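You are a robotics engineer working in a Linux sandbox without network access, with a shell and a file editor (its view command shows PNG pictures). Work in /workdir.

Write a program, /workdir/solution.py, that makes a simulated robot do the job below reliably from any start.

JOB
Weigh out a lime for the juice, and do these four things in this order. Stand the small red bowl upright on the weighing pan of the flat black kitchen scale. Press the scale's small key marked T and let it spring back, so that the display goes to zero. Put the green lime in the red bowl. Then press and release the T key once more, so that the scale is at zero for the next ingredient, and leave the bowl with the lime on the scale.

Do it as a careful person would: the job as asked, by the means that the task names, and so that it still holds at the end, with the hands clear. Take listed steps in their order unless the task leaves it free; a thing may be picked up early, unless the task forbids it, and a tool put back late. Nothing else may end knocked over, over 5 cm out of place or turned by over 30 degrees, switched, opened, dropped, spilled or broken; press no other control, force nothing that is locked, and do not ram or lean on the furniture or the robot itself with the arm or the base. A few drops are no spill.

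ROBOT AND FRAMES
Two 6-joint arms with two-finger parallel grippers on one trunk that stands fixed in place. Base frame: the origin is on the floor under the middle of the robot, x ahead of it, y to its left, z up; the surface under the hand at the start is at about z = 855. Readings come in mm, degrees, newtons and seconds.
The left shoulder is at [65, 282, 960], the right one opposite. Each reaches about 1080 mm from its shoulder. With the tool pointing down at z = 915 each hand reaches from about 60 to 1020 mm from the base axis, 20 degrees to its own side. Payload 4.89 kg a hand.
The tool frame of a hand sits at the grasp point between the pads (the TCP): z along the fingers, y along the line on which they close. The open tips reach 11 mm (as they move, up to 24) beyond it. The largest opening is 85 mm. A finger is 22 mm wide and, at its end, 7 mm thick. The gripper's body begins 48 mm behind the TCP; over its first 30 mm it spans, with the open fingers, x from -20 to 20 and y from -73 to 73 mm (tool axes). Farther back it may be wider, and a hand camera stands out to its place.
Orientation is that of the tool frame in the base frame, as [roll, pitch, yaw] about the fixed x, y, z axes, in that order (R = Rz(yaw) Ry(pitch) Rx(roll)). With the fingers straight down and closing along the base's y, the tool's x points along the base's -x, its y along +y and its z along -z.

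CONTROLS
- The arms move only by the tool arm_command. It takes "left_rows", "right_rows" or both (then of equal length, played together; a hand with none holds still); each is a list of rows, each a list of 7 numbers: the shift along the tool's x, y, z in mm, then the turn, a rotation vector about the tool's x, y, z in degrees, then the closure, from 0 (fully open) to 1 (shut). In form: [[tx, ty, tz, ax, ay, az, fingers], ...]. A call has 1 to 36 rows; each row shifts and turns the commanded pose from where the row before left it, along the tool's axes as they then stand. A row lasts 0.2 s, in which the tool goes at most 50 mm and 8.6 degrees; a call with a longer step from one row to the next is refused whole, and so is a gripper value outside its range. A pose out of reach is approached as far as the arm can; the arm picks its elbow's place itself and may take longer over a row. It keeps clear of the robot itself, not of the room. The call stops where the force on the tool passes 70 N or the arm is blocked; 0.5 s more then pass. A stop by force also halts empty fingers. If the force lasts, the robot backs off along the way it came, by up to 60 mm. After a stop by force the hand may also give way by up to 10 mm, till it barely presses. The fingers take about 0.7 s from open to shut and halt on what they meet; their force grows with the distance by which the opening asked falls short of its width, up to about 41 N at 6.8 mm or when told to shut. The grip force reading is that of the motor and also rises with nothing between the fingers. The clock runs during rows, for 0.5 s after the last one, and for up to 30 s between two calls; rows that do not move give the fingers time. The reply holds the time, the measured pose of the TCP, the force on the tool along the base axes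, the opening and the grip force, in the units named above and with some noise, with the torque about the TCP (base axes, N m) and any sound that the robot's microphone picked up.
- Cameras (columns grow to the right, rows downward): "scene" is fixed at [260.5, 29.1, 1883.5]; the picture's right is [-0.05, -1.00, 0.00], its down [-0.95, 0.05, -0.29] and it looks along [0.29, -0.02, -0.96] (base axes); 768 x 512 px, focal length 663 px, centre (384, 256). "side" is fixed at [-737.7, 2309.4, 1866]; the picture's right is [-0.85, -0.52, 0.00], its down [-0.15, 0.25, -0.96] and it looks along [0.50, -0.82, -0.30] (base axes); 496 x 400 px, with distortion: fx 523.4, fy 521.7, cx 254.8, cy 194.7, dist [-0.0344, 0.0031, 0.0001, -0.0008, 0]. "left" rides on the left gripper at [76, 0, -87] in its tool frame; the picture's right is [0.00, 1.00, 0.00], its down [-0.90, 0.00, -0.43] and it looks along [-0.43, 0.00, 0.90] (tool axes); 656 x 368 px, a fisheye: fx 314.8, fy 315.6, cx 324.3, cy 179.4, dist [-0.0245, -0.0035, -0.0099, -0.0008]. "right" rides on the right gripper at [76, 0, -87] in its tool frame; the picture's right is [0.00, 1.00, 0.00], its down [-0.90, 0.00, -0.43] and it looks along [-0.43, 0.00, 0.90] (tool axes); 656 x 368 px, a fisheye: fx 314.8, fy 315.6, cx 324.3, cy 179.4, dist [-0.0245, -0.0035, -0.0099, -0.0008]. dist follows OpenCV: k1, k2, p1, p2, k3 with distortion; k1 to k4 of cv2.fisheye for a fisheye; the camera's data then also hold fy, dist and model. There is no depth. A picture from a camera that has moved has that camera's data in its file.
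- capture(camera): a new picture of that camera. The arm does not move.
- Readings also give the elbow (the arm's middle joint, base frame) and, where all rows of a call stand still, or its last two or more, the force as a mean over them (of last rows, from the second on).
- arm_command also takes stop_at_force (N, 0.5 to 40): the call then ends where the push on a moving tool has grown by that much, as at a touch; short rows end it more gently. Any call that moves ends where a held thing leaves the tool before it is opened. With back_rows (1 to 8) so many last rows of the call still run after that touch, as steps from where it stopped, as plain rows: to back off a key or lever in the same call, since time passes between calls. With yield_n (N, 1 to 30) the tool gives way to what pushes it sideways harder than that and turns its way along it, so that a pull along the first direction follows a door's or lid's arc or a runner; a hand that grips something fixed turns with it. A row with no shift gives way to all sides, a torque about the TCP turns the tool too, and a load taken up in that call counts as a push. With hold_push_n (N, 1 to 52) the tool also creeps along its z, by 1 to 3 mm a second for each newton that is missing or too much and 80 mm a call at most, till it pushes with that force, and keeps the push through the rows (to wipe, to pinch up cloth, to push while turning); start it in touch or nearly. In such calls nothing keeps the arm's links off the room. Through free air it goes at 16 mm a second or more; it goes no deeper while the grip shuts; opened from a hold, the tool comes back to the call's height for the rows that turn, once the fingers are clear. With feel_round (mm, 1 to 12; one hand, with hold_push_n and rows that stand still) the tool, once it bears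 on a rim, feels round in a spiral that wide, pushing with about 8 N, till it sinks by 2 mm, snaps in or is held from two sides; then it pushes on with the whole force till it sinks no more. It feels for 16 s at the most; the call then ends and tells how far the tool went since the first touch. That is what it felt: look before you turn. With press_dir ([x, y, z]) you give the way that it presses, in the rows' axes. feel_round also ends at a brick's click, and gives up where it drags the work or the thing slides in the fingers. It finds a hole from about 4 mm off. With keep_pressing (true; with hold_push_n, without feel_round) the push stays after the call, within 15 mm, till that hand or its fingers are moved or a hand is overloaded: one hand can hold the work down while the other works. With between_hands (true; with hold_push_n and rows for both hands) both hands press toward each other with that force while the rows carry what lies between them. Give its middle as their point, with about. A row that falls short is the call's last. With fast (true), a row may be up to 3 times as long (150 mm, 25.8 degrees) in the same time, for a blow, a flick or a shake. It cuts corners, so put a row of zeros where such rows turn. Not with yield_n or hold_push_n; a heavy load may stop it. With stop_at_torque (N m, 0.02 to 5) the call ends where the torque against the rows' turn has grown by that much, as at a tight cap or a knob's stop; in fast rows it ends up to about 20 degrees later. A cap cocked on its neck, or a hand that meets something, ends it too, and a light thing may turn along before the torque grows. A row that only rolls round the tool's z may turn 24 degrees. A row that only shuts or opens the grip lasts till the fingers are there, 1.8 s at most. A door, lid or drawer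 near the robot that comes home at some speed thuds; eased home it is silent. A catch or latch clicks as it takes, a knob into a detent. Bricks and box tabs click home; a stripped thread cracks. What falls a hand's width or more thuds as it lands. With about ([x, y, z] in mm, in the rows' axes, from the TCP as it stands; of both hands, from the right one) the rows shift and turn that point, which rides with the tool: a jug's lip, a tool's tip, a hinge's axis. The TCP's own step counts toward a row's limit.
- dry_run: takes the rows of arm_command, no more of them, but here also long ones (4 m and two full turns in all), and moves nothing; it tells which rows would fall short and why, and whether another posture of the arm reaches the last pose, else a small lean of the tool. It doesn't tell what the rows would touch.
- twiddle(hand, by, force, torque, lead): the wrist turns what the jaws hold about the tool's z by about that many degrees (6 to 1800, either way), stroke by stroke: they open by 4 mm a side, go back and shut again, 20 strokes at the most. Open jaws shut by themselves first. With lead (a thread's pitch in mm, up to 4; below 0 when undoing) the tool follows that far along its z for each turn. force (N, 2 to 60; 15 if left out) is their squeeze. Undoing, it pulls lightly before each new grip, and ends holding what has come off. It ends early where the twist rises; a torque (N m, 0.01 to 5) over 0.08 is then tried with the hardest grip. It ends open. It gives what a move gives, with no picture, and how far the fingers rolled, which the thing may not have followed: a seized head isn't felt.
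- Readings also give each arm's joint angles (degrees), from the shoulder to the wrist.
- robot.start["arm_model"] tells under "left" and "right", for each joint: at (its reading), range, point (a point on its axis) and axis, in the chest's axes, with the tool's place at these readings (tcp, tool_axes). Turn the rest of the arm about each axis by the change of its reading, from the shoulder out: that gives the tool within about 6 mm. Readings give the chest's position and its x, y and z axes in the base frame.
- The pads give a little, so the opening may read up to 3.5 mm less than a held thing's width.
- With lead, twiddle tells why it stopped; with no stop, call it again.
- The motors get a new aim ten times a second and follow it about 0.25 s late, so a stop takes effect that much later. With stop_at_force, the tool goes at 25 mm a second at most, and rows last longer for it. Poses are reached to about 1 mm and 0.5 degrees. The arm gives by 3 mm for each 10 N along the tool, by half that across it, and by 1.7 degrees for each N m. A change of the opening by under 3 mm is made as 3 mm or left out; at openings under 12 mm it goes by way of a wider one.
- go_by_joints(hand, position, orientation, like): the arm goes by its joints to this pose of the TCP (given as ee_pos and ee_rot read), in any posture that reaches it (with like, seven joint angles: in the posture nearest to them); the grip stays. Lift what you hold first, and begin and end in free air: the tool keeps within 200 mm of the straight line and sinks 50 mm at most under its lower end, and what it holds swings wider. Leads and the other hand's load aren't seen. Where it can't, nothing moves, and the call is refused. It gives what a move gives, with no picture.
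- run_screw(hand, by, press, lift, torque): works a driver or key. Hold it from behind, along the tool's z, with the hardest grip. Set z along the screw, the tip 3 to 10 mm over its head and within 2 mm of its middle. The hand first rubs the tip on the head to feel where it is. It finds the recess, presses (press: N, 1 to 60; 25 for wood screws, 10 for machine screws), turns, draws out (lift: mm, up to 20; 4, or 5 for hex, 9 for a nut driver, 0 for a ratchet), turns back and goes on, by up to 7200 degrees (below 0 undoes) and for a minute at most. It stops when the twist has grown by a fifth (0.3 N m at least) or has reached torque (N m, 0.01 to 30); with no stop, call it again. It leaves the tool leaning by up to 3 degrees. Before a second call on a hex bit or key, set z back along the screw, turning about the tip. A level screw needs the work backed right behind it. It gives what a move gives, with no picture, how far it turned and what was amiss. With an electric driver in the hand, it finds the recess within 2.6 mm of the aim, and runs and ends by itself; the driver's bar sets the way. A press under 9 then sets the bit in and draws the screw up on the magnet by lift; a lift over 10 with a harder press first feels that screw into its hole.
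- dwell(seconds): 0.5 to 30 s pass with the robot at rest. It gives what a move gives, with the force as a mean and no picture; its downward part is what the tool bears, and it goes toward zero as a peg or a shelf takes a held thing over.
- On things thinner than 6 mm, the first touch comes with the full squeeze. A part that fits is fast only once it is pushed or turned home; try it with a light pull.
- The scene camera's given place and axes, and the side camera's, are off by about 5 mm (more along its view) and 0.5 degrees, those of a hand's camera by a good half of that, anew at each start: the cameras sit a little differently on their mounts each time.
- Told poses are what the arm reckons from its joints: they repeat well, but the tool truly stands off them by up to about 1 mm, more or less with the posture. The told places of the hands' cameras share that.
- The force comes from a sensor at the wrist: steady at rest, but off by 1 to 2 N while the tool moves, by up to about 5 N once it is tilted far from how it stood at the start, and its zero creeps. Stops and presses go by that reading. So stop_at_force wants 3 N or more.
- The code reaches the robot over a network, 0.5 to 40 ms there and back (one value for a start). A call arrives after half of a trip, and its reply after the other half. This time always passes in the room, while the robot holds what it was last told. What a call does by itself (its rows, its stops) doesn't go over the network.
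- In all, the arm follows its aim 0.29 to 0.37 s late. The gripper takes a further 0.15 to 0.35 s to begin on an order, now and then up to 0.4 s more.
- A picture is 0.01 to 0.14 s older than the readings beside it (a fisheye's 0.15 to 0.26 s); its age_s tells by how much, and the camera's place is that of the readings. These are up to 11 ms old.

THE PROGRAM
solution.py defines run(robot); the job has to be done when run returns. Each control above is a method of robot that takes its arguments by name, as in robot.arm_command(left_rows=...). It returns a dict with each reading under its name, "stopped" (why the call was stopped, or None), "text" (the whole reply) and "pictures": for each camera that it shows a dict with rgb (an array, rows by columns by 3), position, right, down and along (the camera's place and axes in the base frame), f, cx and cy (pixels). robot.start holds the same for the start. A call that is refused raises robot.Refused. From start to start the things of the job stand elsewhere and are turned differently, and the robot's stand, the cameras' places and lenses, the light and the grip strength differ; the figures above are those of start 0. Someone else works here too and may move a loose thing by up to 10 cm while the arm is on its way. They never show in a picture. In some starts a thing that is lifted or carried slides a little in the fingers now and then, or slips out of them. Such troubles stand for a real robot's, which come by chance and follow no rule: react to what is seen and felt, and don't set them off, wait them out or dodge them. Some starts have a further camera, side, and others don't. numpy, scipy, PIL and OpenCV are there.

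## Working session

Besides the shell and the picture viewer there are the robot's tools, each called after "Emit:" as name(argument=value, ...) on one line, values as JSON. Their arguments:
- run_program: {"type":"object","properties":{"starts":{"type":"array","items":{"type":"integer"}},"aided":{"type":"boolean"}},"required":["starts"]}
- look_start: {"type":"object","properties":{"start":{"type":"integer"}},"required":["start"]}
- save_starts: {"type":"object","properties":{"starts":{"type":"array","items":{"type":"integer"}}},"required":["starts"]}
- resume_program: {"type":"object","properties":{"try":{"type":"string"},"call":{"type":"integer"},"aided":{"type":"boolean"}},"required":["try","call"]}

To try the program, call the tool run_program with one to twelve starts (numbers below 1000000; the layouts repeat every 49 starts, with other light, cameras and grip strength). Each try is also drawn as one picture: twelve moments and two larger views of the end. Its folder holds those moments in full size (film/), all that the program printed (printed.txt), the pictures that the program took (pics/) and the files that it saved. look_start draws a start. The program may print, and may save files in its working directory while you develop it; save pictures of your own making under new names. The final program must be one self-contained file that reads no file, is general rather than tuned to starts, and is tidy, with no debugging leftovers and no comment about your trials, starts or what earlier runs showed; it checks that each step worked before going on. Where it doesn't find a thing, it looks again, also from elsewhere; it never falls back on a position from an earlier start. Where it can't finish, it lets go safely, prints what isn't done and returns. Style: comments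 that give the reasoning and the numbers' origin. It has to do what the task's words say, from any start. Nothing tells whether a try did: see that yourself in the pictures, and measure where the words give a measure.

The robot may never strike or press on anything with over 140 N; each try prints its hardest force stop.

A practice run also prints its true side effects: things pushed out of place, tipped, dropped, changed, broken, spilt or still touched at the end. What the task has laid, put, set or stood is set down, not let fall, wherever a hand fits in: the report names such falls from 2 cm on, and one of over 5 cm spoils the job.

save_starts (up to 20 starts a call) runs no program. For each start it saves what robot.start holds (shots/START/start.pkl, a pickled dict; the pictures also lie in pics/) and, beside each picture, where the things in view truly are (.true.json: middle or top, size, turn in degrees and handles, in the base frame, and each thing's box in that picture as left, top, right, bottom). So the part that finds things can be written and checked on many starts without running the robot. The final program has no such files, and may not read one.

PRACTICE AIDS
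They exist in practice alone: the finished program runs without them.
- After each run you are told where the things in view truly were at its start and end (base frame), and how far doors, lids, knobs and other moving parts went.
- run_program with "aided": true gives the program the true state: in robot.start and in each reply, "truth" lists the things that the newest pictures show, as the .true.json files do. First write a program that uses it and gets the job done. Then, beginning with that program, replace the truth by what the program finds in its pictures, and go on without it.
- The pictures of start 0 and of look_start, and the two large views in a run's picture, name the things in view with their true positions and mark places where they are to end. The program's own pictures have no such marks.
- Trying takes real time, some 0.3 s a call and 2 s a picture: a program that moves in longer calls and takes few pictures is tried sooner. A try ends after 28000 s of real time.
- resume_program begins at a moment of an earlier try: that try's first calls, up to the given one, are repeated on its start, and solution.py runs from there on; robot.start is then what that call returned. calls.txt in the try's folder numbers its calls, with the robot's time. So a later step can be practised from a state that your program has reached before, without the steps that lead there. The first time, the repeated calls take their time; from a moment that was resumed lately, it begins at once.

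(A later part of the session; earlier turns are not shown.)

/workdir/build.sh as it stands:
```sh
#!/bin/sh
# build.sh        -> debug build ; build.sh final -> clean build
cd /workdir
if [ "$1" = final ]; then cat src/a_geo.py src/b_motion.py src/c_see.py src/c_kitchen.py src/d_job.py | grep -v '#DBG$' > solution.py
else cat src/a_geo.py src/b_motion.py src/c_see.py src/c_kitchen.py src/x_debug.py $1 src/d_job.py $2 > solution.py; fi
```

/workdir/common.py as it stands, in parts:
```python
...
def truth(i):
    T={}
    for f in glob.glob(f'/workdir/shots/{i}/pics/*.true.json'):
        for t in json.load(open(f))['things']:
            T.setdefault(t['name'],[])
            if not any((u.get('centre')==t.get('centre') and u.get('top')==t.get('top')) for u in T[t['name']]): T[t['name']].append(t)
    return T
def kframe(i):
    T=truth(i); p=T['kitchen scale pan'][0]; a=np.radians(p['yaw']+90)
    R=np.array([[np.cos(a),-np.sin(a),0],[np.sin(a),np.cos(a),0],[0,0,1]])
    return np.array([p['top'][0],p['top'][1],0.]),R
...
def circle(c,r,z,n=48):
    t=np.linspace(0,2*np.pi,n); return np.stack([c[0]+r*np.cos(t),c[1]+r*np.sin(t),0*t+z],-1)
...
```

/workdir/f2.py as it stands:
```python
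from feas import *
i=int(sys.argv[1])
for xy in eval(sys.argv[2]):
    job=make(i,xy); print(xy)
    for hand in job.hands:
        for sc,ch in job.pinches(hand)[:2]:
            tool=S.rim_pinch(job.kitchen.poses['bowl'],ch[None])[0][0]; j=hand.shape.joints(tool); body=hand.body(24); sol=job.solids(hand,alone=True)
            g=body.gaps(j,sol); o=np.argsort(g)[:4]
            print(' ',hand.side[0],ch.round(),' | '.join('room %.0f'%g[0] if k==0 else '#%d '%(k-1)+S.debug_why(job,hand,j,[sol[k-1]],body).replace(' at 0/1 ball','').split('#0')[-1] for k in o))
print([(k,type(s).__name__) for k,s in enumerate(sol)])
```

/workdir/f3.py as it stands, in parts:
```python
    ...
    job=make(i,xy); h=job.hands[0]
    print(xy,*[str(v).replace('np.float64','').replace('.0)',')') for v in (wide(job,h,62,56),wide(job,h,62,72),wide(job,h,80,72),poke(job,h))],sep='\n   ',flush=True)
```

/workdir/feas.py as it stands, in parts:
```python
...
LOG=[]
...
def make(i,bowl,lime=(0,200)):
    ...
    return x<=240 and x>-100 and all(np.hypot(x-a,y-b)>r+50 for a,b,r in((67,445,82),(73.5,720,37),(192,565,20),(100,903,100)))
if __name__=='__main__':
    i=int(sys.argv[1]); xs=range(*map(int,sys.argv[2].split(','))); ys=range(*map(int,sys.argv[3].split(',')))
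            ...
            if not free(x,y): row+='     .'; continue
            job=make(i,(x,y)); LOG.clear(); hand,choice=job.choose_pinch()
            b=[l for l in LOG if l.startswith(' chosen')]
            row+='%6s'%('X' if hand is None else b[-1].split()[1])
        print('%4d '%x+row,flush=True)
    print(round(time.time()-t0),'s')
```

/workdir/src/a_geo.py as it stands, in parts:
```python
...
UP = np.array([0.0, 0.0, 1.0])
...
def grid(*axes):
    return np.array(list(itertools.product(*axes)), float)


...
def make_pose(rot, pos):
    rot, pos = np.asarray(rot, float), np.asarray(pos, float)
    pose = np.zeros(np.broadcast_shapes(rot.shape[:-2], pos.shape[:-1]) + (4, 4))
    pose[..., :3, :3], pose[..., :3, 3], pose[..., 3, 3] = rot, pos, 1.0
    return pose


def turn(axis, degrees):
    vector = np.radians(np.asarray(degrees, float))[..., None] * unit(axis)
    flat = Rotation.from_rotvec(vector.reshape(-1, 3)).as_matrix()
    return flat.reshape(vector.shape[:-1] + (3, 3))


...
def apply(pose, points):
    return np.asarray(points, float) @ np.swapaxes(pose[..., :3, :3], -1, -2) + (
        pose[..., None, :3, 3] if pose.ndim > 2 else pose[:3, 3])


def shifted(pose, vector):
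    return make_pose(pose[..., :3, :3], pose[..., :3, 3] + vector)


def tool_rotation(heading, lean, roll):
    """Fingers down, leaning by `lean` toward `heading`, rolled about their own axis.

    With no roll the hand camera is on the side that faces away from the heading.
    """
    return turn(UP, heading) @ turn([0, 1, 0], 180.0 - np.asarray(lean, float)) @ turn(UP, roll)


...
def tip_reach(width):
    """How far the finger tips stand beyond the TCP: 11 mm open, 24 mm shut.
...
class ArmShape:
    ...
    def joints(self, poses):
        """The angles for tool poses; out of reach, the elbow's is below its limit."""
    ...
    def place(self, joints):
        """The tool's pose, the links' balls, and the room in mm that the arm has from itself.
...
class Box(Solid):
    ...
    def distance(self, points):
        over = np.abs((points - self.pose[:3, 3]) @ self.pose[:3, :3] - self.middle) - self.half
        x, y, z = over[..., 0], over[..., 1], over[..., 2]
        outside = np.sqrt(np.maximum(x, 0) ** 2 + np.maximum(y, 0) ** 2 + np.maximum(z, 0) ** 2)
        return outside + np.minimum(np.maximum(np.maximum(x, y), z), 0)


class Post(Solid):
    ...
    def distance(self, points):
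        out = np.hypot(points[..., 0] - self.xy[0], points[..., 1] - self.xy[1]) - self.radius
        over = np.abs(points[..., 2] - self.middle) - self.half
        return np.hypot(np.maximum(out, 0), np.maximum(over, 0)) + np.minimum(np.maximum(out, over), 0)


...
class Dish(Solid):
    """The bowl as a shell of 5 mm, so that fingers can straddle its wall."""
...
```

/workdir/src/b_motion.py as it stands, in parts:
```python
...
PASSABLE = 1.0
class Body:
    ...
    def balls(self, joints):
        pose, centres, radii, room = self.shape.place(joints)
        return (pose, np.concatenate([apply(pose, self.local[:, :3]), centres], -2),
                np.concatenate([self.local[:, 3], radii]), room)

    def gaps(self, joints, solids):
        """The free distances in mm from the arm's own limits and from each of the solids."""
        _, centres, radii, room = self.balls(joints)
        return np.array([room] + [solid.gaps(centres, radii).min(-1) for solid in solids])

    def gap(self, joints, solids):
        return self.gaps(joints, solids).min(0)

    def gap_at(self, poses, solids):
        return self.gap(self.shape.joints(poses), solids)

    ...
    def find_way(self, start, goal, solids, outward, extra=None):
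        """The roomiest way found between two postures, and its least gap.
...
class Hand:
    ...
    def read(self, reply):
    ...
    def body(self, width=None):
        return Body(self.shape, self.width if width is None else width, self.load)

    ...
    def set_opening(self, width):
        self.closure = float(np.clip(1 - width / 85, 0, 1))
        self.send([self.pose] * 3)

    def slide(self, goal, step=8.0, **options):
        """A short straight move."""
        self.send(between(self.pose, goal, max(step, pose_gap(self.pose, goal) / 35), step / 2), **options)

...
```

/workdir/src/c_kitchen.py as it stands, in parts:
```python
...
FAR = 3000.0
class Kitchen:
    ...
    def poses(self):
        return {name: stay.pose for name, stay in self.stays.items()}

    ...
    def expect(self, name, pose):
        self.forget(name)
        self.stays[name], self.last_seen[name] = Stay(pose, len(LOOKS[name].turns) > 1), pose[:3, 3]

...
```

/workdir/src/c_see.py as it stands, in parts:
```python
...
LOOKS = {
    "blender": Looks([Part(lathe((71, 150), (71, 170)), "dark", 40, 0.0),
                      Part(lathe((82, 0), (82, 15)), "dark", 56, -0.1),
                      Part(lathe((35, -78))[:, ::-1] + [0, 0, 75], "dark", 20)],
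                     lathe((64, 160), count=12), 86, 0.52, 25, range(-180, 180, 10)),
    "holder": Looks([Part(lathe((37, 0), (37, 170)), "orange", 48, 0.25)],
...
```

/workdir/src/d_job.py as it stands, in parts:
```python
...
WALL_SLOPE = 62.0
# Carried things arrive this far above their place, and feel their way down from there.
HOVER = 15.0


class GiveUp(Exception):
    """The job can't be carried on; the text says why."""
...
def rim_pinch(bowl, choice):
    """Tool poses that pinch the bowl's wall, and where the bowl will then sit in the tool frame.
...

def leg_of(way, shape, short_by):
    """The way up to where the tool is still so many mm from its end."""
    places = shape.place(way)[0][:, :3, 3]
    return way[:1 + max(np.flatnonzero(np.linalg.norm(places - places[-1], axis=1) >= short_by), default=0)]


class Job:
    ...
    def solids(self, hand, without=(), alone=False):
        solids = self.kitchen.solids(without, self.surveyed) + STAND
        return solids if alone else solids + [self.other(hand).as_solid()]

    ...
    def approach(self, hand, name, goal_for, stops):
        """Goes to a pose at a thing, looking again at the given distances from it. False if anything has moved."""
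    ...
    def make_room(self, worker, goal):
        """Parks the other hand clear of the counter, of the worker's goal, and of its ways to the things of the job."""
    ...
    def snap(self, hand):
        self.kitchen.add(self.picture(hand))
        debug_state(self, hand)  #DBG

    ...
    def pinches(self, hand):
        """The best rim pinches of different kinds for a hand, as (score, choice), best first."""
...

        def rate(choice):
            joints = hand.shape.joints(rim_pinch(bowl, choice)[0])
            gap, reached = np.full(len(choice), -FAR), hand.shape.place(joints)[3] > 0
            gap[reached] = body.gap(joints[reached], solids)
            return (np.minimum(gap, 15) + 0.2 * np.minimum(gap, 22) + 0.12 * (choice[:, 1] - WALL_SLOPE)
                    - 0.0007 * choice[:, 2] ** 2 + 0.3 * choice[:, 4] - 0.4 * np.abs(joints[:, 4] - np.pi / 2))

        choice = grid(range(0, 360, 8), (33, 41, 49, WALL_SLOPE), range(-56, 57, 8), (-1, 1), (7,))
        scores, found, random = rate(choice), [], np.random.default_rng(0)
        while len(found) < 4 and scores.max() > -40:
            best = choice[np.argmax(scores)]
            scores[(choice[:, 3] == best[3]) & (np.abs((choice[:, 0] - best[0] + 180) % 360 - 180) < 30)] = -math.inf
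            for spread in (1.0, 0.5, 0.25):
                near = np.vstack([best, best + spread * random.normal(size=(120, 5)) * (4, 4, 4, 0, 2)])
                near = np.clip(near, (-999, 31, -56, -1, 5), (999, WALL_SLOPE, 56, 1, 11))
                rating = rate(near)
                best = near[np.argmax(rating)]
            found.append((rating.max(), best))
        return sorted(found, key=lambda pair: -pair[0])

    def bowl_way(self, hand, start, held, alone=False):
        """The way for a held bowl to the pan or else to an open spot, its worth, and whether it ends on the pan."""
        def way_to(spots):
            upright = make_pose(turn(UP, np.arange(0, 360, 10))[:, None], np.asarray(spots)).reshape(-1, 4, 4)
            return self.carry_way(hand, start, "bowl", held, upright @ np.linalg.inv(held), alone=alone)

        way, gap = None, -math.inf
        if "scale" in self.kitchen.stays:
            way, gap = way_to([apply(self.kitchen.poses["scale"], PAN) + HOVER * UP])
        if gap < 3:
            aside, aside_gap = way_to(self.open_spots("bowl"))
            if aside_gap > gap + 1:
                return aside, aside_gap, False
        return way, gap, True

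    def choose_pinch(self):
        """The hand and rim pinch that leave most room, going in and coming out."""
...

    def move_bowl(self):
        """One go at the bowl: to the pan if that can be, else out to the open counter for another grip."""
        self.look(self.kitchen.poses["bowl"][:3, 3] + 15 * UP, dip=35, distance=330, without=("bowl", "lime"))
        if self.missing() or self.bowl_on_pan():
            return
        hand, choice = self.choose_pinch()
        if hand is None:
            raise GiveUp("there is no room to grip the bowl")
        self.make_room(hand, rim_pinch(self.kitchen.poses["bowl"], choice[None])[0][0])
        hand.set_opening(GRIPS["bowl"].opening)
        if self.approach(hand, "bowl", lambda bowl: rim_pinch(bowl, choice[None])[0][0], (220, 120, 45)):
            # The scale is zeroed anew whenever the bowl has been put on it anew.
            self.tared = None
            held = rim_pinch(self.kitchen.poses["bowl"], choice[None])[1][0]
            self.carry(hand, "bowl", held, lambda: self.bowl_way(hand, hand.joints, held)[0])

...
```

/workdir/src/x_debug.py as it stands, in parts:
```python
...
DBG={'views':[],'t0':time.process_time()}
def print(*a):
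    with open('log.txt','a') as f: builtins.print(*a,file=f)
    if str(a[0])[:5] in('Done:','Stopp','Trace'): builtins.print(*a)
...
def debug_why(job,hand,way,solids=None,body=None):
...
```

View /workdir/runs/023_start2012/film.png

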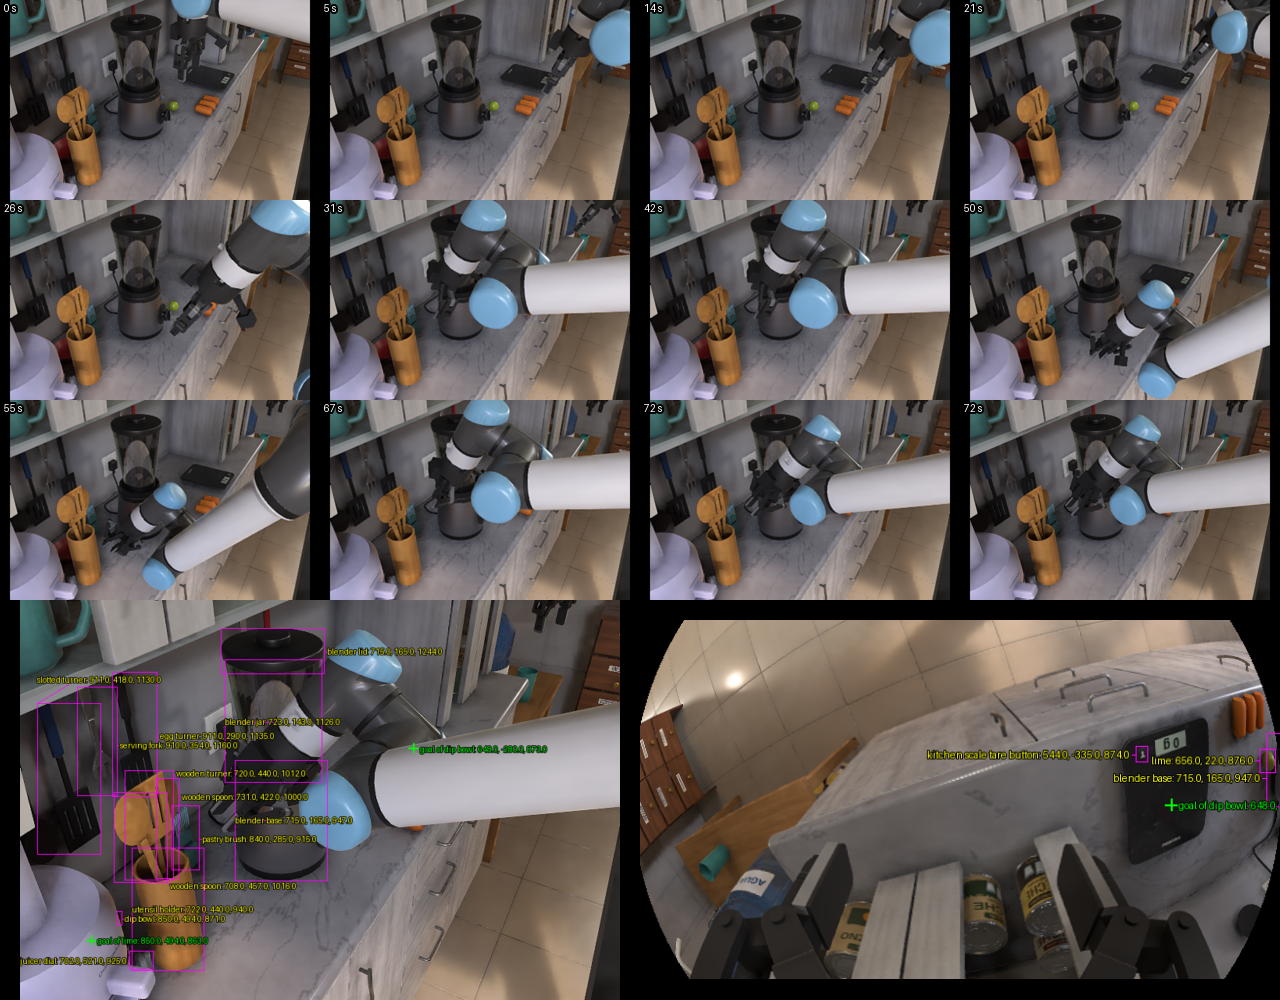

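```bash
cd /workdir && ./build.sh && cat > f5.py <<'E'
from feas import *
def hook(bowl,c,w):
    around,slope,slant=np.radians(c[:,:3].T)[...,None]
    radial=np.hstack([np.cos(around),np.sin(around),0*around]); tangent=np.cross(S.UP,radial)
    z=np.cos(slant)*(-np.cos(slope)*radial-np.sin(slope)*S.UP)+np.sin(slant)*tangent
    n=np.sin(slope)*radial-np.cos(slope)*S.UP; y=c[:,3:4]*n
    tip=bowl[:3,3]+c[:,5:6]*radial+c[:,4:5]*S.UP+c[:,6:7]*tangent
    return S.make_pose(np.stack([np.cross(y,z),y,z],-1),tip+w/2*n-S.tip_reach(w)*z),radial
def search(job,hand,w,pull,lo,hi):
    bowl=job.kitchen.poses['bowl']; body=hand.body(w); solids=job.solids(hand,alone=True); s2=job.solids(hand,('bowl',),alone=True)
    def rate(c):
        t,rad=hook(bowl,c,w); joints=hand.shape.joints(t); gap=np.full(len(c),-999.); r=hand.shape.place(joints)[3]>0
        if r.any(): gap[r]=np.minimum(body.gap(joints[r],solids),body.gap_at(S.shifted(t[r],pull*rad[r]),s2))
        return gap
    ch=S.grid(range(0,360,8),np.linspace(lo,hi,3),np.linspace(-56,56,15),(-1,1),(22,),(30,),(0,)); sc=rate(ch); out=[]; rng=np.random.default_rng(0)
    for _ in range(3):
        best=ch[np.argmax(sc)]; sc[(ch[:,3]==best[3])&(np.abs((ch[:,0]-best[0]+180)%360-180)<30)]=-9999
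        for sp in(1,1,.5,.5,.25):
            near=np.clip(np.vstack([best,best+sp*rng.normal(size=(150,7))*(4,4,4,0,2,2,0)]),(-999,lo,-60,-1,12,10,-9),(999,hi,60,1,23,40,9)); r=rate(near); best=near[np.argmax(r)]
        out.append((round(r.max(),1),list(best.round())))
    return max(out)
if __name__=='__main__':
  i=int(sys.argv[1])
  for xy in eval(sys.argv[2]):
    job=make(i,xy); h=job.hands[0]
    print(xy,*[str(v).replace('np.float64','').replace('.0)',')') for v in (search(job,h,85,30,62,100),search(job,h,85,30,45,62),search(job,h,60,30,62,100))],sep='  ',flush=True)
E
P='[(200,755),(235,760),(180,770),(200,775),(230,785),(238,792)]'
(python3 f5.py 13 "$P" > /tmp/a.txt &  python3 f5.py 3 "$P" > /tmp/b.txt; wait); tr -d '()' < /tmp/a.txt; tr -d '()' < /tmp/b.txt; python3 -c "
from common import *
for i in range(49):
    o,R=kframe(i); print(i,o[:2].round(),end=' ')"
```

```text
200, 755  -9.4, [293, 100, 55, -1, 23, 25, 0]  -48.6, [212, 62, 0, 1, 23, 30, 0]  -2.8, [281, 76, 52, -1, 23, 31, 0]
235, 760  -11.3, [273, 78, 49, 1, 22, 28, 0]  -48.6, [212, 62, 0, 1, 23, 30, 0]  -10.3, [278, 78, 55, -1, 23, 32, 0]
180, 770  -5.4, [287, 80, 47, -1, 22, 29, 0]  -48.6, [220, 62, 0, -1, 23, 30, 0]  -5.5, [288, 75, 47, -1, 23, 30, 0]
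200, 775  -9, [289, 89, 58, 1, 23, 34, 0]  -48.6, [220, 62, 0, 1, 23, 30, 0]  -6.3, [286, 76, 54, -1, 23, 37, 0]
230, 785  -15.5, [277, 78, 50, -1, 21, 37, 0]  -48.6, [220, 62, 0, 1, 23, 30, 0]  -19.4, [287, 86, 57, -1, 23, 36, 0]
238, 792  -19.6, [278, 76, 53, -1, 23, 34, 0]  -48.7, [232, 62, 0, 1, 23, 26, 0]  -17.9, [274, 69, 46, 1, 23, 37, 0]
200, 755  -7, [296, 100, 54, 1, 23, 21, 0]  -48.6, [212, 62, 0, 1, 23, 30, 0]  -2.8, [281, 76, 52, -1, 23, 31, 0]
235, 760  -12.5, [285, 95, 57, -1, 23, 30, 0]  -48.6, [212, 62, 0, 1, 23, 30, 0]  -7.8, [278, 77, 54, -1, 23, 31, 0]
180, 770  -3.7, [290, 81, 46, -1, 21, 25, 0]  -48.6, [220, 62, 0, -1, 23, 30, 0]  -1.4, [288, 76, 43, -1, 22, 35, 0]
200, 775  -5.1, [286, 81, 50, -1, 20, 30, 0]  -48.6, [220, 62, 0, 1, 23, 30, 0]  -4.2, [289, 77, 54, -1, 23, 32, 0]
230, 785  -12.7, [280, 77, 52, -1, 23, 33, 0]  -48.6, [220, 62, 0, 1, 23, 30, 0]  -13.6, [284, 77, 55, -1, 23, 34, 0]
238, 792  -16.8, [279, 76, 52, -1, 23, 32, 0]  -48.7, [235, 62, -0, -1, 23, 32, 0]  -18.1, [282, 74, 53, -1, 19, 28, 0]
0 [ 648. -280.] 1 [ 698. -280.] 2 [ 748. -230.] 3 [ 648. -280.] 4 [ 748. -330.] 5 [ 698. -330.] 6 [ 698. -280.] 7 [ 748. -330.] 8 [ 698. -280.] 9 [ 698. -330.] 10 [ 748. -280.] 11 [ 748. -280.] 12 [ 698. -280.] 13 [ 698. -330.] 14 [ 698. -280.] 15 [ 698. -280.] 16 [ 698. -280.] 17 [ 698. -330.] 18 [ 748. -230.] 19 [ 698. -280.] 20 [ 698. -280.] 21 [ 748. -230.] 22 [ 648. -280.] 23 [ 698. -330.] 24 [692. 296.] 25 [ 698. -330.] 26 [ 698. -280.] 27 [ 698. -230.] 28 [ 698. -280.] 29 [ 698. -330.] 30 [ 698. -280.] 31 [ 648. -280.] 32 [ 698. -230.] 33 [ 698. -280.] 34 [ 648. -280.] 35 [ 698. -280.] 36 [ 698. -230.] 37 [ 748. -230.] 38 [ 698. -330.] 39 [ 296. -691.] 40 [ 698. -230.] 41 [ 698. -280.] 42 [ 598. -380.] 43 [ 648. -330.] 44 [ 698. -280.]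 45 [ 698. -280.] 46 [ 698. -280.] 47 [ 748. -280.] 48 [ 748. -280.] 
```

```bash
cd /workdir && python3 f2.py 3 '[(202,774)]' | tr -d '()' | cut -c1-330; cat > f6.py <<'E'
from feas import *
import cv2
def draw(job,hand,pose,w,fn):
    K=np.linalg.inv(S.DBG['K']); j=hand.shape.joints(pose); _,c,r,_=hand.body(w).balls(j); c=S.apply(K,c); sc=1.2
    sol=job.kitchen.solids(); ims=[]
    xs,ys=np.meshgrid(np.arange(310,-250,-1/sc),np.arange(1000,350,-1/sc),indexing='ij'); im=np.full(xs.shape+(3,),255,np.uint8)
    for z,col in((20,(200,200,255)),(100,(200,230,200)),(260,(255,210,210))):
        p=S.apply(S.DBG['K'],np.stack([xs,ys,0*xs+z],-1)); m=np.any([s.distance(p)<0 for s in sol[1:]],0); e=m^cv2.erode(m.astype(np.uint8),np.ones((5,5))).astype(bool); im[e]=np.array(col)-60
    for (x,y,z),q in sorted(zip(c,r),key=lambda t:t[0][2]): cv2.circle(im,(int((1000-y)*sc),int((310-x)*sc)),int(q*sc),(0,int(min(z,400)/400*200),0),1)
    cv2.imwrite(fn,im)
if __name__=='__main__':
    job=make(3,(202,774)); h=job.hands[0]; ch=job.pinches(h)[0][1]; pose=S.rim_pinch(job.kitchen.poses['bowl'],ch[None])[0][0]
    draw(job,h,pose,24,'/tmp/top.png'); _,c,r,_=h.shape.place(h.shape.joints(pose)); print(S.apply(np.linalg.inv(S.DBG['K']),c)[[8,19,25,31,34]].round())
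E
python3 f6.py
```

```text
202, 774
  l [286.  62.  49.   1.   7.] #15  -4 hand[ -49.  -13. -109.] K[ 94. 686.  72.] | #20  16 hand[ -8. -16.   3.] K[196. 738.  36.] | #0  19 hand[-8. 16. 21.] K[215. 721.  11.] | room 20
  l [293.  62.  56.  -1.   5.] #15  -12 arm19 K[  1. 711.  53.] | #0  7 hand[ 87.  -7. -87.] K[ 94. 679.  11.] | #20  13 hand[ 8. 16. -6.] K[193. 732.  40.] | #12  13 arm32 K[ 30. 570. 167.]
[0, 'Box', 1, 'Box', 2, 'Box', 3, 'Box', 4, 'Box', 5, 'Box', 6, 'Box', 7, 'Box', 8, 'Box', 9, 'Box', 10, 'Post', 11, 'Post', 12, 'Post', 13, 'Post', 14, 'Post', 15, 'Post', 16, 'Post', 17, 'Post', 18, 'Post', 19, 'Post', 20, 'Dish', 21, 'Balls', 22, 'Post', 23, 'Box']
[[-279.  710.  397.]
 [  -8.  724.   79.]
 [ -18.  597.   99.]
 [  47.  600.  175.]
 [  60.  610.  163.]]
```

View /tmp/top.png

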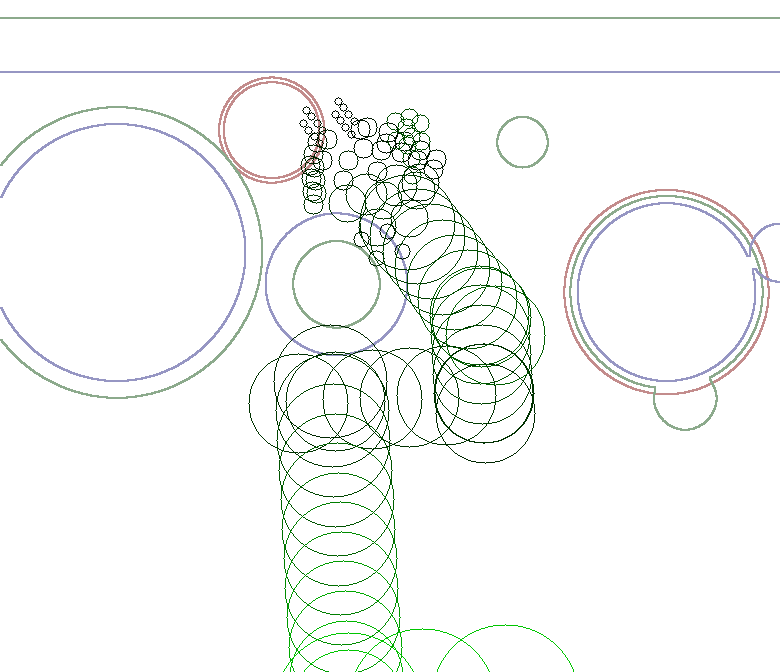

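View /workdir/runs/023_start2012/pics/046_left.png

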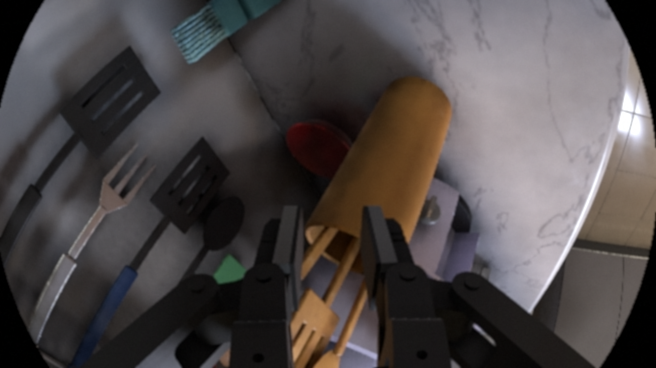

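```bash
cd /workdir && cat > f7.py <<'E'
from feas import *
from f6 import draw
def poses(job,c,w):
    bowl=job.kitchen.poses['bowl']
    rots=S.tool_rotation(job.facing+c[:,0],c[:,1],c[:,2]); a=np.radians(c[:,3]+job.facing)
    tips=bowl[:3,3]+np.column_stack([c[:,4]*np.cos(a),c[:,4]*np.sin(a),c[:,5]])
    return S.make_pose(rots,tips-rots@[0,w/2+3.5 if w else 0,S.tip_reach(w)-3.5])
def free_search(job,hand,w,zt=24):
    bowl=job.kitchen.poses['bowl']; body=hand.body(w); solids=job.solids(hand,('bowl',),alone=True); dish=S.Dish(bowl)
    def rate(c):
        joints=hand.shape.joints(poses(job,c,w)); gap=np.full(len(c),-999.); r=hand.shape.place(joints)[3]>0
        if r.any(): gap[r]=np.minimum(body.gap(joints[r],solids),4*body.gap(joints[r],[dish])+4)
        return gap
    ch=S.grid(range(0,91,10),range(20,81,10),range(-180,180,15),(225,270,315),(28,),(zt,)); sc=rate(ch); rng=np.random.default_rng(0); out=[]
    for _ in range(5):
        best=ch[np.argmax(sc)]; sc[np.abs((ch[:,2]-best[2]+180)%360-180)<35]=-9999
        for sp in(1,1,1,.5,.5,.25,.25):
            near=np.vstack([best,best+sp*rng.normal(size=(150,6))*(4,4,8,8,3,0)]); near[:,4]=np.clip(near[:,4],0,40); r=rate(near); best=near[np.argmax(r)]
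        out.append((round(r.max(),1),list(best.round())))
    return max(out)
if __name__=='__main__':
  i=int(sys.argv[1])
  for xy in eval(sys.argv[2]):
    job=make(i,xy); h=job.hands[0]
    print(xy,*[str(v).replace('np.float64','').replace('.0)',')') for v in (free_search(job,h,w) for w in (0,25,50,85))],sep='  ',flush=True)
E
P='[(200,755),(180,770),(200,775),(230,785)]'
(python3 f7.py 13 "$P" > /tmp/a.txt &  python3 f7.py 3 "$P" > /tmp/b.txt; wait); tr -d '()' < /tmp/a.txt; tr -d '()' < /tmp/b.txt; python3 -c "
from common import *
import json
for i in range(49):
    t=truth(i); o,R=kframe(i)
    try: print(i,((np.array(t['dip bowl']['middle'])-o)@R)[:2].round(),end=' ')
    except Exception as e: print(i,'?',end=' ')"; sed -n 1,30p common.py
```

```text
200, 755  -3, [39, 51, 23, 271, 27, 24]  2.4, [29, 51, 19, 285, 34, 24]  4.7, [27, 49, 17, 275, 31, 24]  6, [19, 48, 8, 273, 30, 24]
180, 770  -7.7, [53, 57, 46, 271, 26, 24]  -1.5, [39, 52, 27, 292, 35, 24]  0.6, [33, 47, 20, 291, 36, 24]  1.7, [25, 51, 7, 302, 34, 24]
200, 775  -8.9, [40, 54, -42, 291, 30, 24]  -4.3, [39, 53, 20, 267, 28, 24]  -1.8, [29, 52, 15, 288, 35, 24]  0.6, [26, 51, 11, 269, 29, 24]
230, 785  -11.8, [35, 52, -99, 274, 32, 24]  -9.9, [31, 53, -0, 268, 30, 24]  -7.7, [29, 51, 15, 257, 29, 24]  -6.4, [24, 51, 12, 254, 29, 24]
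200, 755  0.1, [39, 53, 15, 289, 26, 24]  5.6, [34, 52, 20, 283, 29, 24]  7.9, [29, 50, 14, 280, 29, 24]  8.2, [22, 50, 8, 278, 25, 24]
180, 770  -3.8, [47, 50, 28, 294, 31, 24]  1.8, [40, 50, 24, 296, 35, 24]  3.4, [35, 47, 18, 298, 34, 24]  5, [27, 50, 9, 305, 34, 24]
200, 775  -5.7, [43, 53, -166, 286, 28, 24]  -1.1, [40, 50, 20, 270, 29, 24]  1.9, [33, 51, 17, 281, 32, 24]  2.8, [29, 49, 8, 259, 27, 24]
230, 785  -8.5, [37, 56, -115, 271, 32, 24]  -8.5, [44, 45, 107, 244, 32, 24]  -4.4, [30, 54, 15, 265, 29, 24]  -3.5, [25, 51, 13, 256, 29, 24]
0 ? 1 ? 2 ? 3 ? 4 ? 5 ? 6 ? 7 ? 8 ? 9 ? 10 ? 11 ? 12 ? 13 ? 14 ? 15 ? 16 ? 17 ? 18 ? 19 ? 20 ? 21 ? 22 ? 23 ? 24 ? 25 ? 26 ? 27 ? 28 ? 29 ? 30 ? 31 ? 32 ? 33 ? 34 ? 35 ? 36 ? 37 ? 38 ? 39 ? 40 ? 41 ? 42 ? 43 ? 44 ? 45 ? 46 ? 47 ? 48 ? import pickle,json,glob,os,numpy as np
def load(i): return pickle.load(open(f'/workdir/shots/{i}/start.pkl','rb'))
def truth(i):
    T={}
    for f in glob.glob(f'/workdir/shots/{i}/pics/*.true.json'):
        for t in json.load(open(f))['things']:
            T.setdefault(t['name'],[])
            if not any((u.get('centre')==t.get('centre') and u.get('top')==t.get('top')) for u in T[t['name']]): T[t['name']].append(t)
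    return T
def kframe(i):
    T=truth(i); p=T['kitchen scale pan'][0]; a=np.radians(p['yaw']+90)
    R=np.array([[np.cos(a),-np.sin(a),0],[np.sin(a),np.cos(a),0],[0,0,1]])
    return np.array([p['top'][0],p['top'][1],0.]),R
IDS=sorted(int(x) for x in os.listdir('/workdir/shots'))
import cv2
def project(cam,P):
    P=np.asarray(P,float); d=P-np.asarray(cam['position'])
    x=d@np.asarray(cam['right']); y=d@np.asarray(cam['down']); z=d@np.asarray(cam['along'])
    fx=cam['f']; fy=cam.get('fy',fx)
    if cam.get('model')=='fisheye':
        r=np.hypot(x,y)+1e-9; th=np.arctan2(r,z); k=cam['dist']
        td=th*(1+k[0]*th**2+k[1]*th**4+k[2]*th**6+k[3]*th**8); u=x/r*td; v=y/r*td; ok=th<1.35
    else:
        u=x/z; v=y/z; ok=z>10
        if 'dist' in cam:
            k=cam['dist']; r2=u*u+v*v; s=1+k[0]*r2+k[1]*r2**2+k[4]*r2**3; ok&=r2<2
            u,v=u*s+2*k[2]*u*v+k[3]*(r2+2*u*u), v*s+k[2]*(r2+2*v*v)+2*k[3]*u*v
    return np.stack([cam['cx']+fx*u,cam['cy']+fy*v],-1),ok
def seg(a,b,n=30): return np.linspace(a,b,n)
def circle(c,r,z,n=48):
```

```bash
cd /workdir && cp -r src src_v1 && python3 - <<'E'
p='src/d_job.py'; s=open(p).read()
s=s.replace('''def leg_of(way, shape, short_by):''','''def rim_hook(bowl, choice):
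    """Tool poses with one finger tip of the wide open hand 7 mm down in the bowl, and the way out to the rim there.

    A choice holds: the tool's heading, lean and roll, and the tip's direction and distance from the bowl's middle.
    """
    rots, radial = tool_rotation(*choice[:, :3].T), turn(UP, choice[:, 3])[:, :, 0]
    tips = bowl[:3, 3] + choice[:, 4:5] * radial + 24 * UP
    return make_pose(rots, tips - rots @ [0, 46, tip_reach(85) - 3.5]), radial


def best_choices(rate, choices, spread, low, high, alike):
    """Up to four unlike peaks of a rating, as (rating, choice), best first: found on a grid, then refined at random."""
    scores, found, random = rate(choices), [], np.random.default_rng(0)
    while len(found) < 4 and scores.max() > -40:
        best = choices[np.argmax(scores)]
        scores[alike(choices, best)] = -math.inf
        for share in (1.0, 1.0, 0.5, 0.25):
            near = np.clip(np.vstack([best, best + share * random.normal(size=(120, len(best))) * spread]), low, high)
            rating = rate(near)
            best = near[np.argmax(rating)]
        found.append((rating.max(), best))
    return sorted(found, key=lambda pair: -pair[0])


def angle_between(a, b):
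    return np.abs((a - b + 180) % 360 - 180)


def leg_of(way, shape, short_by):''')
a=s.index('        def rate(choice):\n            joints = hand.shape.joints(rim_pinch'); b=s.index('    def bowl_way(')
s=s[:a]+'''        def rate(choice):
            joints = hand.shape.joints(rim_pinch(bowl, choice)[0])
            gap = body.gap_in_reach(joints, solids)
            return (np.minimum(gap, 15) + 0.2 * np.minimum(gap, 22) + 0.12 * (choice[:, 1] - WALL_SLOPE)
                    - 0.0007 * choice[:, 2] ** 2 + 0.3 * choice[:, 4] - 0.4 * np.abs(joints[:, 4] - np.pi / 2))

        choices = grid(range(0, 360, 8), (33, 41, 49, WALL_SLOPE), range(-56, 57, 8), (-1, 1), (7,))
        return best_choices(rate, choices, (4, 4, 4, 0, 2), (-FAR, 31, -56, -1, 5), (FAR, WALL_SLOPE, 56, 1, 11),
                            lambda some, one: (some[:, 3] == one[3]) & (angle_between(some[:, 0], one[0]) < 30))

    def hooks(self, hand):
        """As pinches, for drawing the bowl along with one finger."""
        bowl, body = self.kitchen.poses["bowl"], hand.body(85)
        solids, others = self.solids(hand, alone=True), self.solids(hand, ("bowl",), alone=True)

        def rate(choice):
            tools, radial = rim_hook(bowl, choice)
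            gap = body.gap_in_reach(hand.shape.joints(tools), solids)
            drawn = shifted(tools, DRAW * radial)[gap > -40]
            gap[gap > -40] = np.minimum(gap[gap > -40], body.gap_at(drawn, others))
            # The bowl needs room too, and the finger draws best with its pad facing that way.
            middle = bowl[:3, 3] + DRAW * radial + 25 * UP
            room = np.min([solid.distance(middle) for solid in others[1:]], 0) - LOOKS["bowl"].radius
            return np.minimum(gap, room) - 4 * (tools[:, :3, 1] * radial).sum(1)

        choices = grid(self.facing + np.arange(-90, 91, 10), (35, 50, 65), range(-180, 180, 20), range(0, 360, 30), (28,))
        tools, radial = rim_hook(bowl, choices)
        return best_choices(rate, choices[(tools[:, :3, 1] * radial).sum(1) < -0.5], (4, 4, 6, 6, 2),
                            (-FAR, 0, -FAR, -FAR, 22), (FAR, 80, FAR, FAR, 36),
                            lambda some, one: angle_between(some[:, 2], one[2]) < 35)

'''+s[b:]
s=s.replace('''        if hand is None:
            raise GiveUp("there is no room to grip the bowl")
        self.make_room(hand, rim_pinch''','''        if hand is None:
            self.draw_bowl()
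            return
        self.make_room(hand, rim_pinch''')
s=s.replace('''    def move_bowl(self):''','''    def choose_hook(self):
        """The hand and hook with a free way in."""
        options = [(score, choice, hand) for hand in self.hands for score, choice in self.hooks(hand)]
        for score, choice, hand in sorted(options, key=lambda option: -option[0]):
            goal = hand.shape.joints(rim_hook(self.kitchen.poses["bowl"], choice[None])[0][0])
            print(f" hook {hand.side} {choice.round()} score {score:.1f} gap {hand.body(85).gap(goal, self.solids(hand, alone=True)):.1f}")  #DBG
            if score > PASSABLE and hand.body(85).find_way(hand.joints, goal, self.solids(hand, alone=True),
                                                           self.outward)[1] > PASSABLE:
                print(f" chosen h{hand.body(85).gap(goal, self.solids(hand, alone=True)):.0f}")  #DBG
                return hand, choice
        raise GiveUp("there is no room to take hold of the bowl")

    def draw_bowl(self):
        """One finger reaches farther round a corner than a pinch: it draws the bowl over the counter, toward the hand."""
        hand, choice = self.choose_hook()
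        (tool,), (radial,) = rim_hook(self.kitchen.poses["bowl"], choice[None])
        self.make_room(hand, tool)
        hand.set_opening(85)
        if self.approach(hand, "bowl", lambda bowl: rim_hook(bowl, choice[None])[0][0], (220, 120, 45)):
            bowl, start = self.kitchen.poses["bowl"], hand.pose
            hand.slide(shifted(start, DRAW * radial), 4.0, stop_at_force=8.0)
            # The first 10 mm only bring the finger to the wall.
            drawn = max((hand.pose - start)[:3, 3] @ radial - 10, 0)
            self.kitchen.expect("bowl", shifted(bowl, drawn * radial))
            self.snap(hand)

    def move_bowl(self):''')
s=s.replace('''HOVER = 15.0
''','''HOVER = 15.0
# How far a finger draws the bowl at one go.
DRAW = 45.0
''')
open(p,'w').write(s)
p='src/a_geo.py'; s=open(p).read()
open(p,'w').write(s)
p='src/b_motion.py'; s=open(p).read()
s=s.replace('''    def gap_at(self, poses, solids):''','''    def gap_in_reach(self, joints, solids):
        """As gap, but quicker for many postures of which most are out of the arm's range."""
        gap, reached = np.full(len(joints), -math.inf), self.shape.place(joints)[3] > 0
        gap[reached] = self.gap(joints[reached], solids)
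        return gap

    def gap_at(self, poses, solids):''')
open(p,'w').write(s)
s=open('feas.py').read()
s=s.replace("hand,choice=job.choose_pinch()\n","hand,choice=job.choose_pinch()\n            if hand is None:\n                try: hand,choice=job.choose_hook()\n                except S.GiveUp: pass\n")
s=s.replace("b[-1].split()[1])","b[-1].split()[1])\n            if len(sys.argv)>4: print(x,y,*LOG,sep='\\n')")
open('feas.py','w').write(s)
E
./build.sh; (python3 feas.py 3 '202,203,1' '774,775,1' v > /tmp/a.txt 2>&1 &  python3 feas.py 13 '202,203,1' '765,766,1' v > /tmp/b.txt 2>&1; wait); cat /tmp/a.txt /tmp/b.txt
```

```text
start 3 [ 648. -280.]
        774
202
774
 pinch left [289.  62.  53.   1.   7.] gap -3.4
 pinch left [293.  62.  56.  -1.   5.] gap -11.8
 pinch left [232.  39.  -6.   1.  10.] gap -13.9
 pinch left [209.  31. -16.  -1.   6.] gap -19.2
 hook left [ 29.  54. -30. 258.  26.] score -2.5 gap -4.4
 hook left [ 29.  47.   4. 244.  27.] score -3.6 gap -4.7
 hook left [ 79.  49. 158. 191.  28.] score -26.2 gap -30.0
 hook left [  81.   52. -178.  210.   28.] score -30.0 gap -33.0
 202      X
1 s
start 13 [ 698. -330.]
        765
202
765
 pinch left [285.  62.  52.   1.   7.] gap -3.8
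 pinch left [265.  35.  35.   1.   8.] gap -7.3
 pinch left [289.  62.  55.  -1.   5.] gap -11.9
 pinch left [237.  38.   3.   1.  10.] gap -13.3
 hook left [ 25.  44.  14. 241.  28.] score -2.7 gap -3.9
 hook left [ 25.  54. -33. 258.  26.] score -3.4 gap -4.8
 hook left [ 76.  49. 159. 187.  24.] score -26.1 gap -30.0
 hook left [  83.   66. -166.  178.   31.] score -28.6 gap -32.4
 202      X
1 s
```

```bash
cd /workdir && cat > f8.py <<'E'
from feas import *
job=make(3,(202,774)); hand=job.hands[0]; bowl=job.kitchen.poses['bowl']; body=hand.body(85)
def why(tool,sol):
    j=hand.shape.joints(tool); g=body.gaps(j,sol); o=np.argsort(g)[:4]
    return ' | '.join('room %.0f'%g[0] if k==0 else '#%d '%(k-1)+S.debug_why(job,hand,j,[sol[k-1]],body).replace(' at 0/1 ball','').split('#0')[-1] for k in o)
for ch in [c for _,c in job.hooks(hand)[:2]]+[np.array([29,49,8,259,27.]),np.array([29,49,8,280,27.])]:
    t,r=S.rim_hook(bowl,ch[None]); print(ch.round()); print(why(t[0],job.solids(hand,alone=True)))
    for d in (20,45): print('   ',why(S.shifted(t[0],d*r[0]),job.solids(hand,('bowl',),alone=True)))
E
python3 f8.py | tr -d '()'
```

```text
[ 29.  54. -30. 258.  26.]
#20  -4 hand[  8.  46. -10.] K[183. 737.  29.] | #15  -3 hand[   0.    0. -160.] K[110. 656. 142.] | #16  -3 arm34 K[ 66. 632. 179.] | #2  11 hand[ -6. -68. -40.] K[241. 665. 102.]
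    #15  -5 arm19 K[ -6. 728.  94.] | #2  13 hand[ -6. -68. -40.] K[237. 645. 102.] | #16  13 arm34 K[ 62. 612. 179.] | #17  26 hand[  6. -62. -87.] K[198. 622. 119.]
    #15  -4 arm19 K[ -7. 706.  94.] | #17  1 hand[  6. -62. -87.] K[192. 597. 119.] | #12  15 arm32 K[ 24. 570. 206.] | #2  16 hand[ -6. -68. -40.] K[232. 621. 102.]
[ 29.  47.   4. 244.  27.]
#20  -5 hand[  8.  46. -10.] K[174. 742.  30.] | #15  -1 hand[   0.    0. -140.] K[115. 657. 122.] | #16  1 arm34 K[ 62. 628. 177.] | #17  25 hand[  6. -62. -87.] K[173. 618.  79.]
    #15  -9 hand[  6.  62. -87.] K[110. 711.  84.] | #17  12 hand[  6. -64. -72.] K[175. 604.  68.] | #16  17 arm34 K[ 53. 610. 177.] | #0  26 hand[  8. -46.   8.] K[217. 647.  14.]
    #15  -6 hand[  6.  62. -87.] K[ 99. 689.  84.] | #17  -6 hand[  6. -68. -40.] K[186. 589.  46.] | #12  20 arm32 K[ 13. 571. 208.] | #0  26 hand[  8. -46.   8.] K[206. 625.  14.]
[ 29.  49.   8. 259.  27.]
#20  -1 hand[  8.  46. -10.] K[181. 740.  30.] | #15  1 arm19 K[-11. 737.  91.] | #16  10 arm34 K[ 64. 622. 170.] | #0  12 hand[  8. -46.   8.] K[229. 662.   9.]
    #15  -0 arm19 K[-11. 719.  92.] | #17  3 hand[ -6. -62. -87.] K[178. 596.  79.] | #0  12 hand[  8. -46.   8.] K[225. 643.   9.] | #16  27 arm34 K[ 60. 602. 170.]
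    #17  -18 hand[  6. -66. -56.] K[187. 577.  49.] | #15  4 arm19 K[-12. 697.  92.] | #12  6 arm32 K[ 25. 561. 200.] | #0  12 hand[  8. -46.   8.] K[220. 618.   9.]
[ 29.  49.   8. 280.  27.]
#15  -9 arm19 K[ -1. 737.  91.] | #20  5 hand[ 12.  50. -33.] K[171. 734.  42.] | #16  10 arm31 K[ 60. 614. 183.] | #0  12 hand[  8. -46.   8.] K[239. 662.   9.]
    #15  -18 arm19 K[  6. 719.  92.] | #17  -2 hand[  6. -62. -87.] K[187. 593.  70.] | #0  12 hand[  8. -46.   8.] K[242. 643.   9.] | #12  24 arm32 K[ 47. 585. 200.]
    #17  -27 hand[  6. -62. -87.] K[191. 569.  70.] | #15  -22 arm19 K[ 15. 697.  93.] | #12  -0 arm32 K[ 51. 560. 200.] | #0  12 hand[  8. -46.   8.] K[247. 618.   9.]
```

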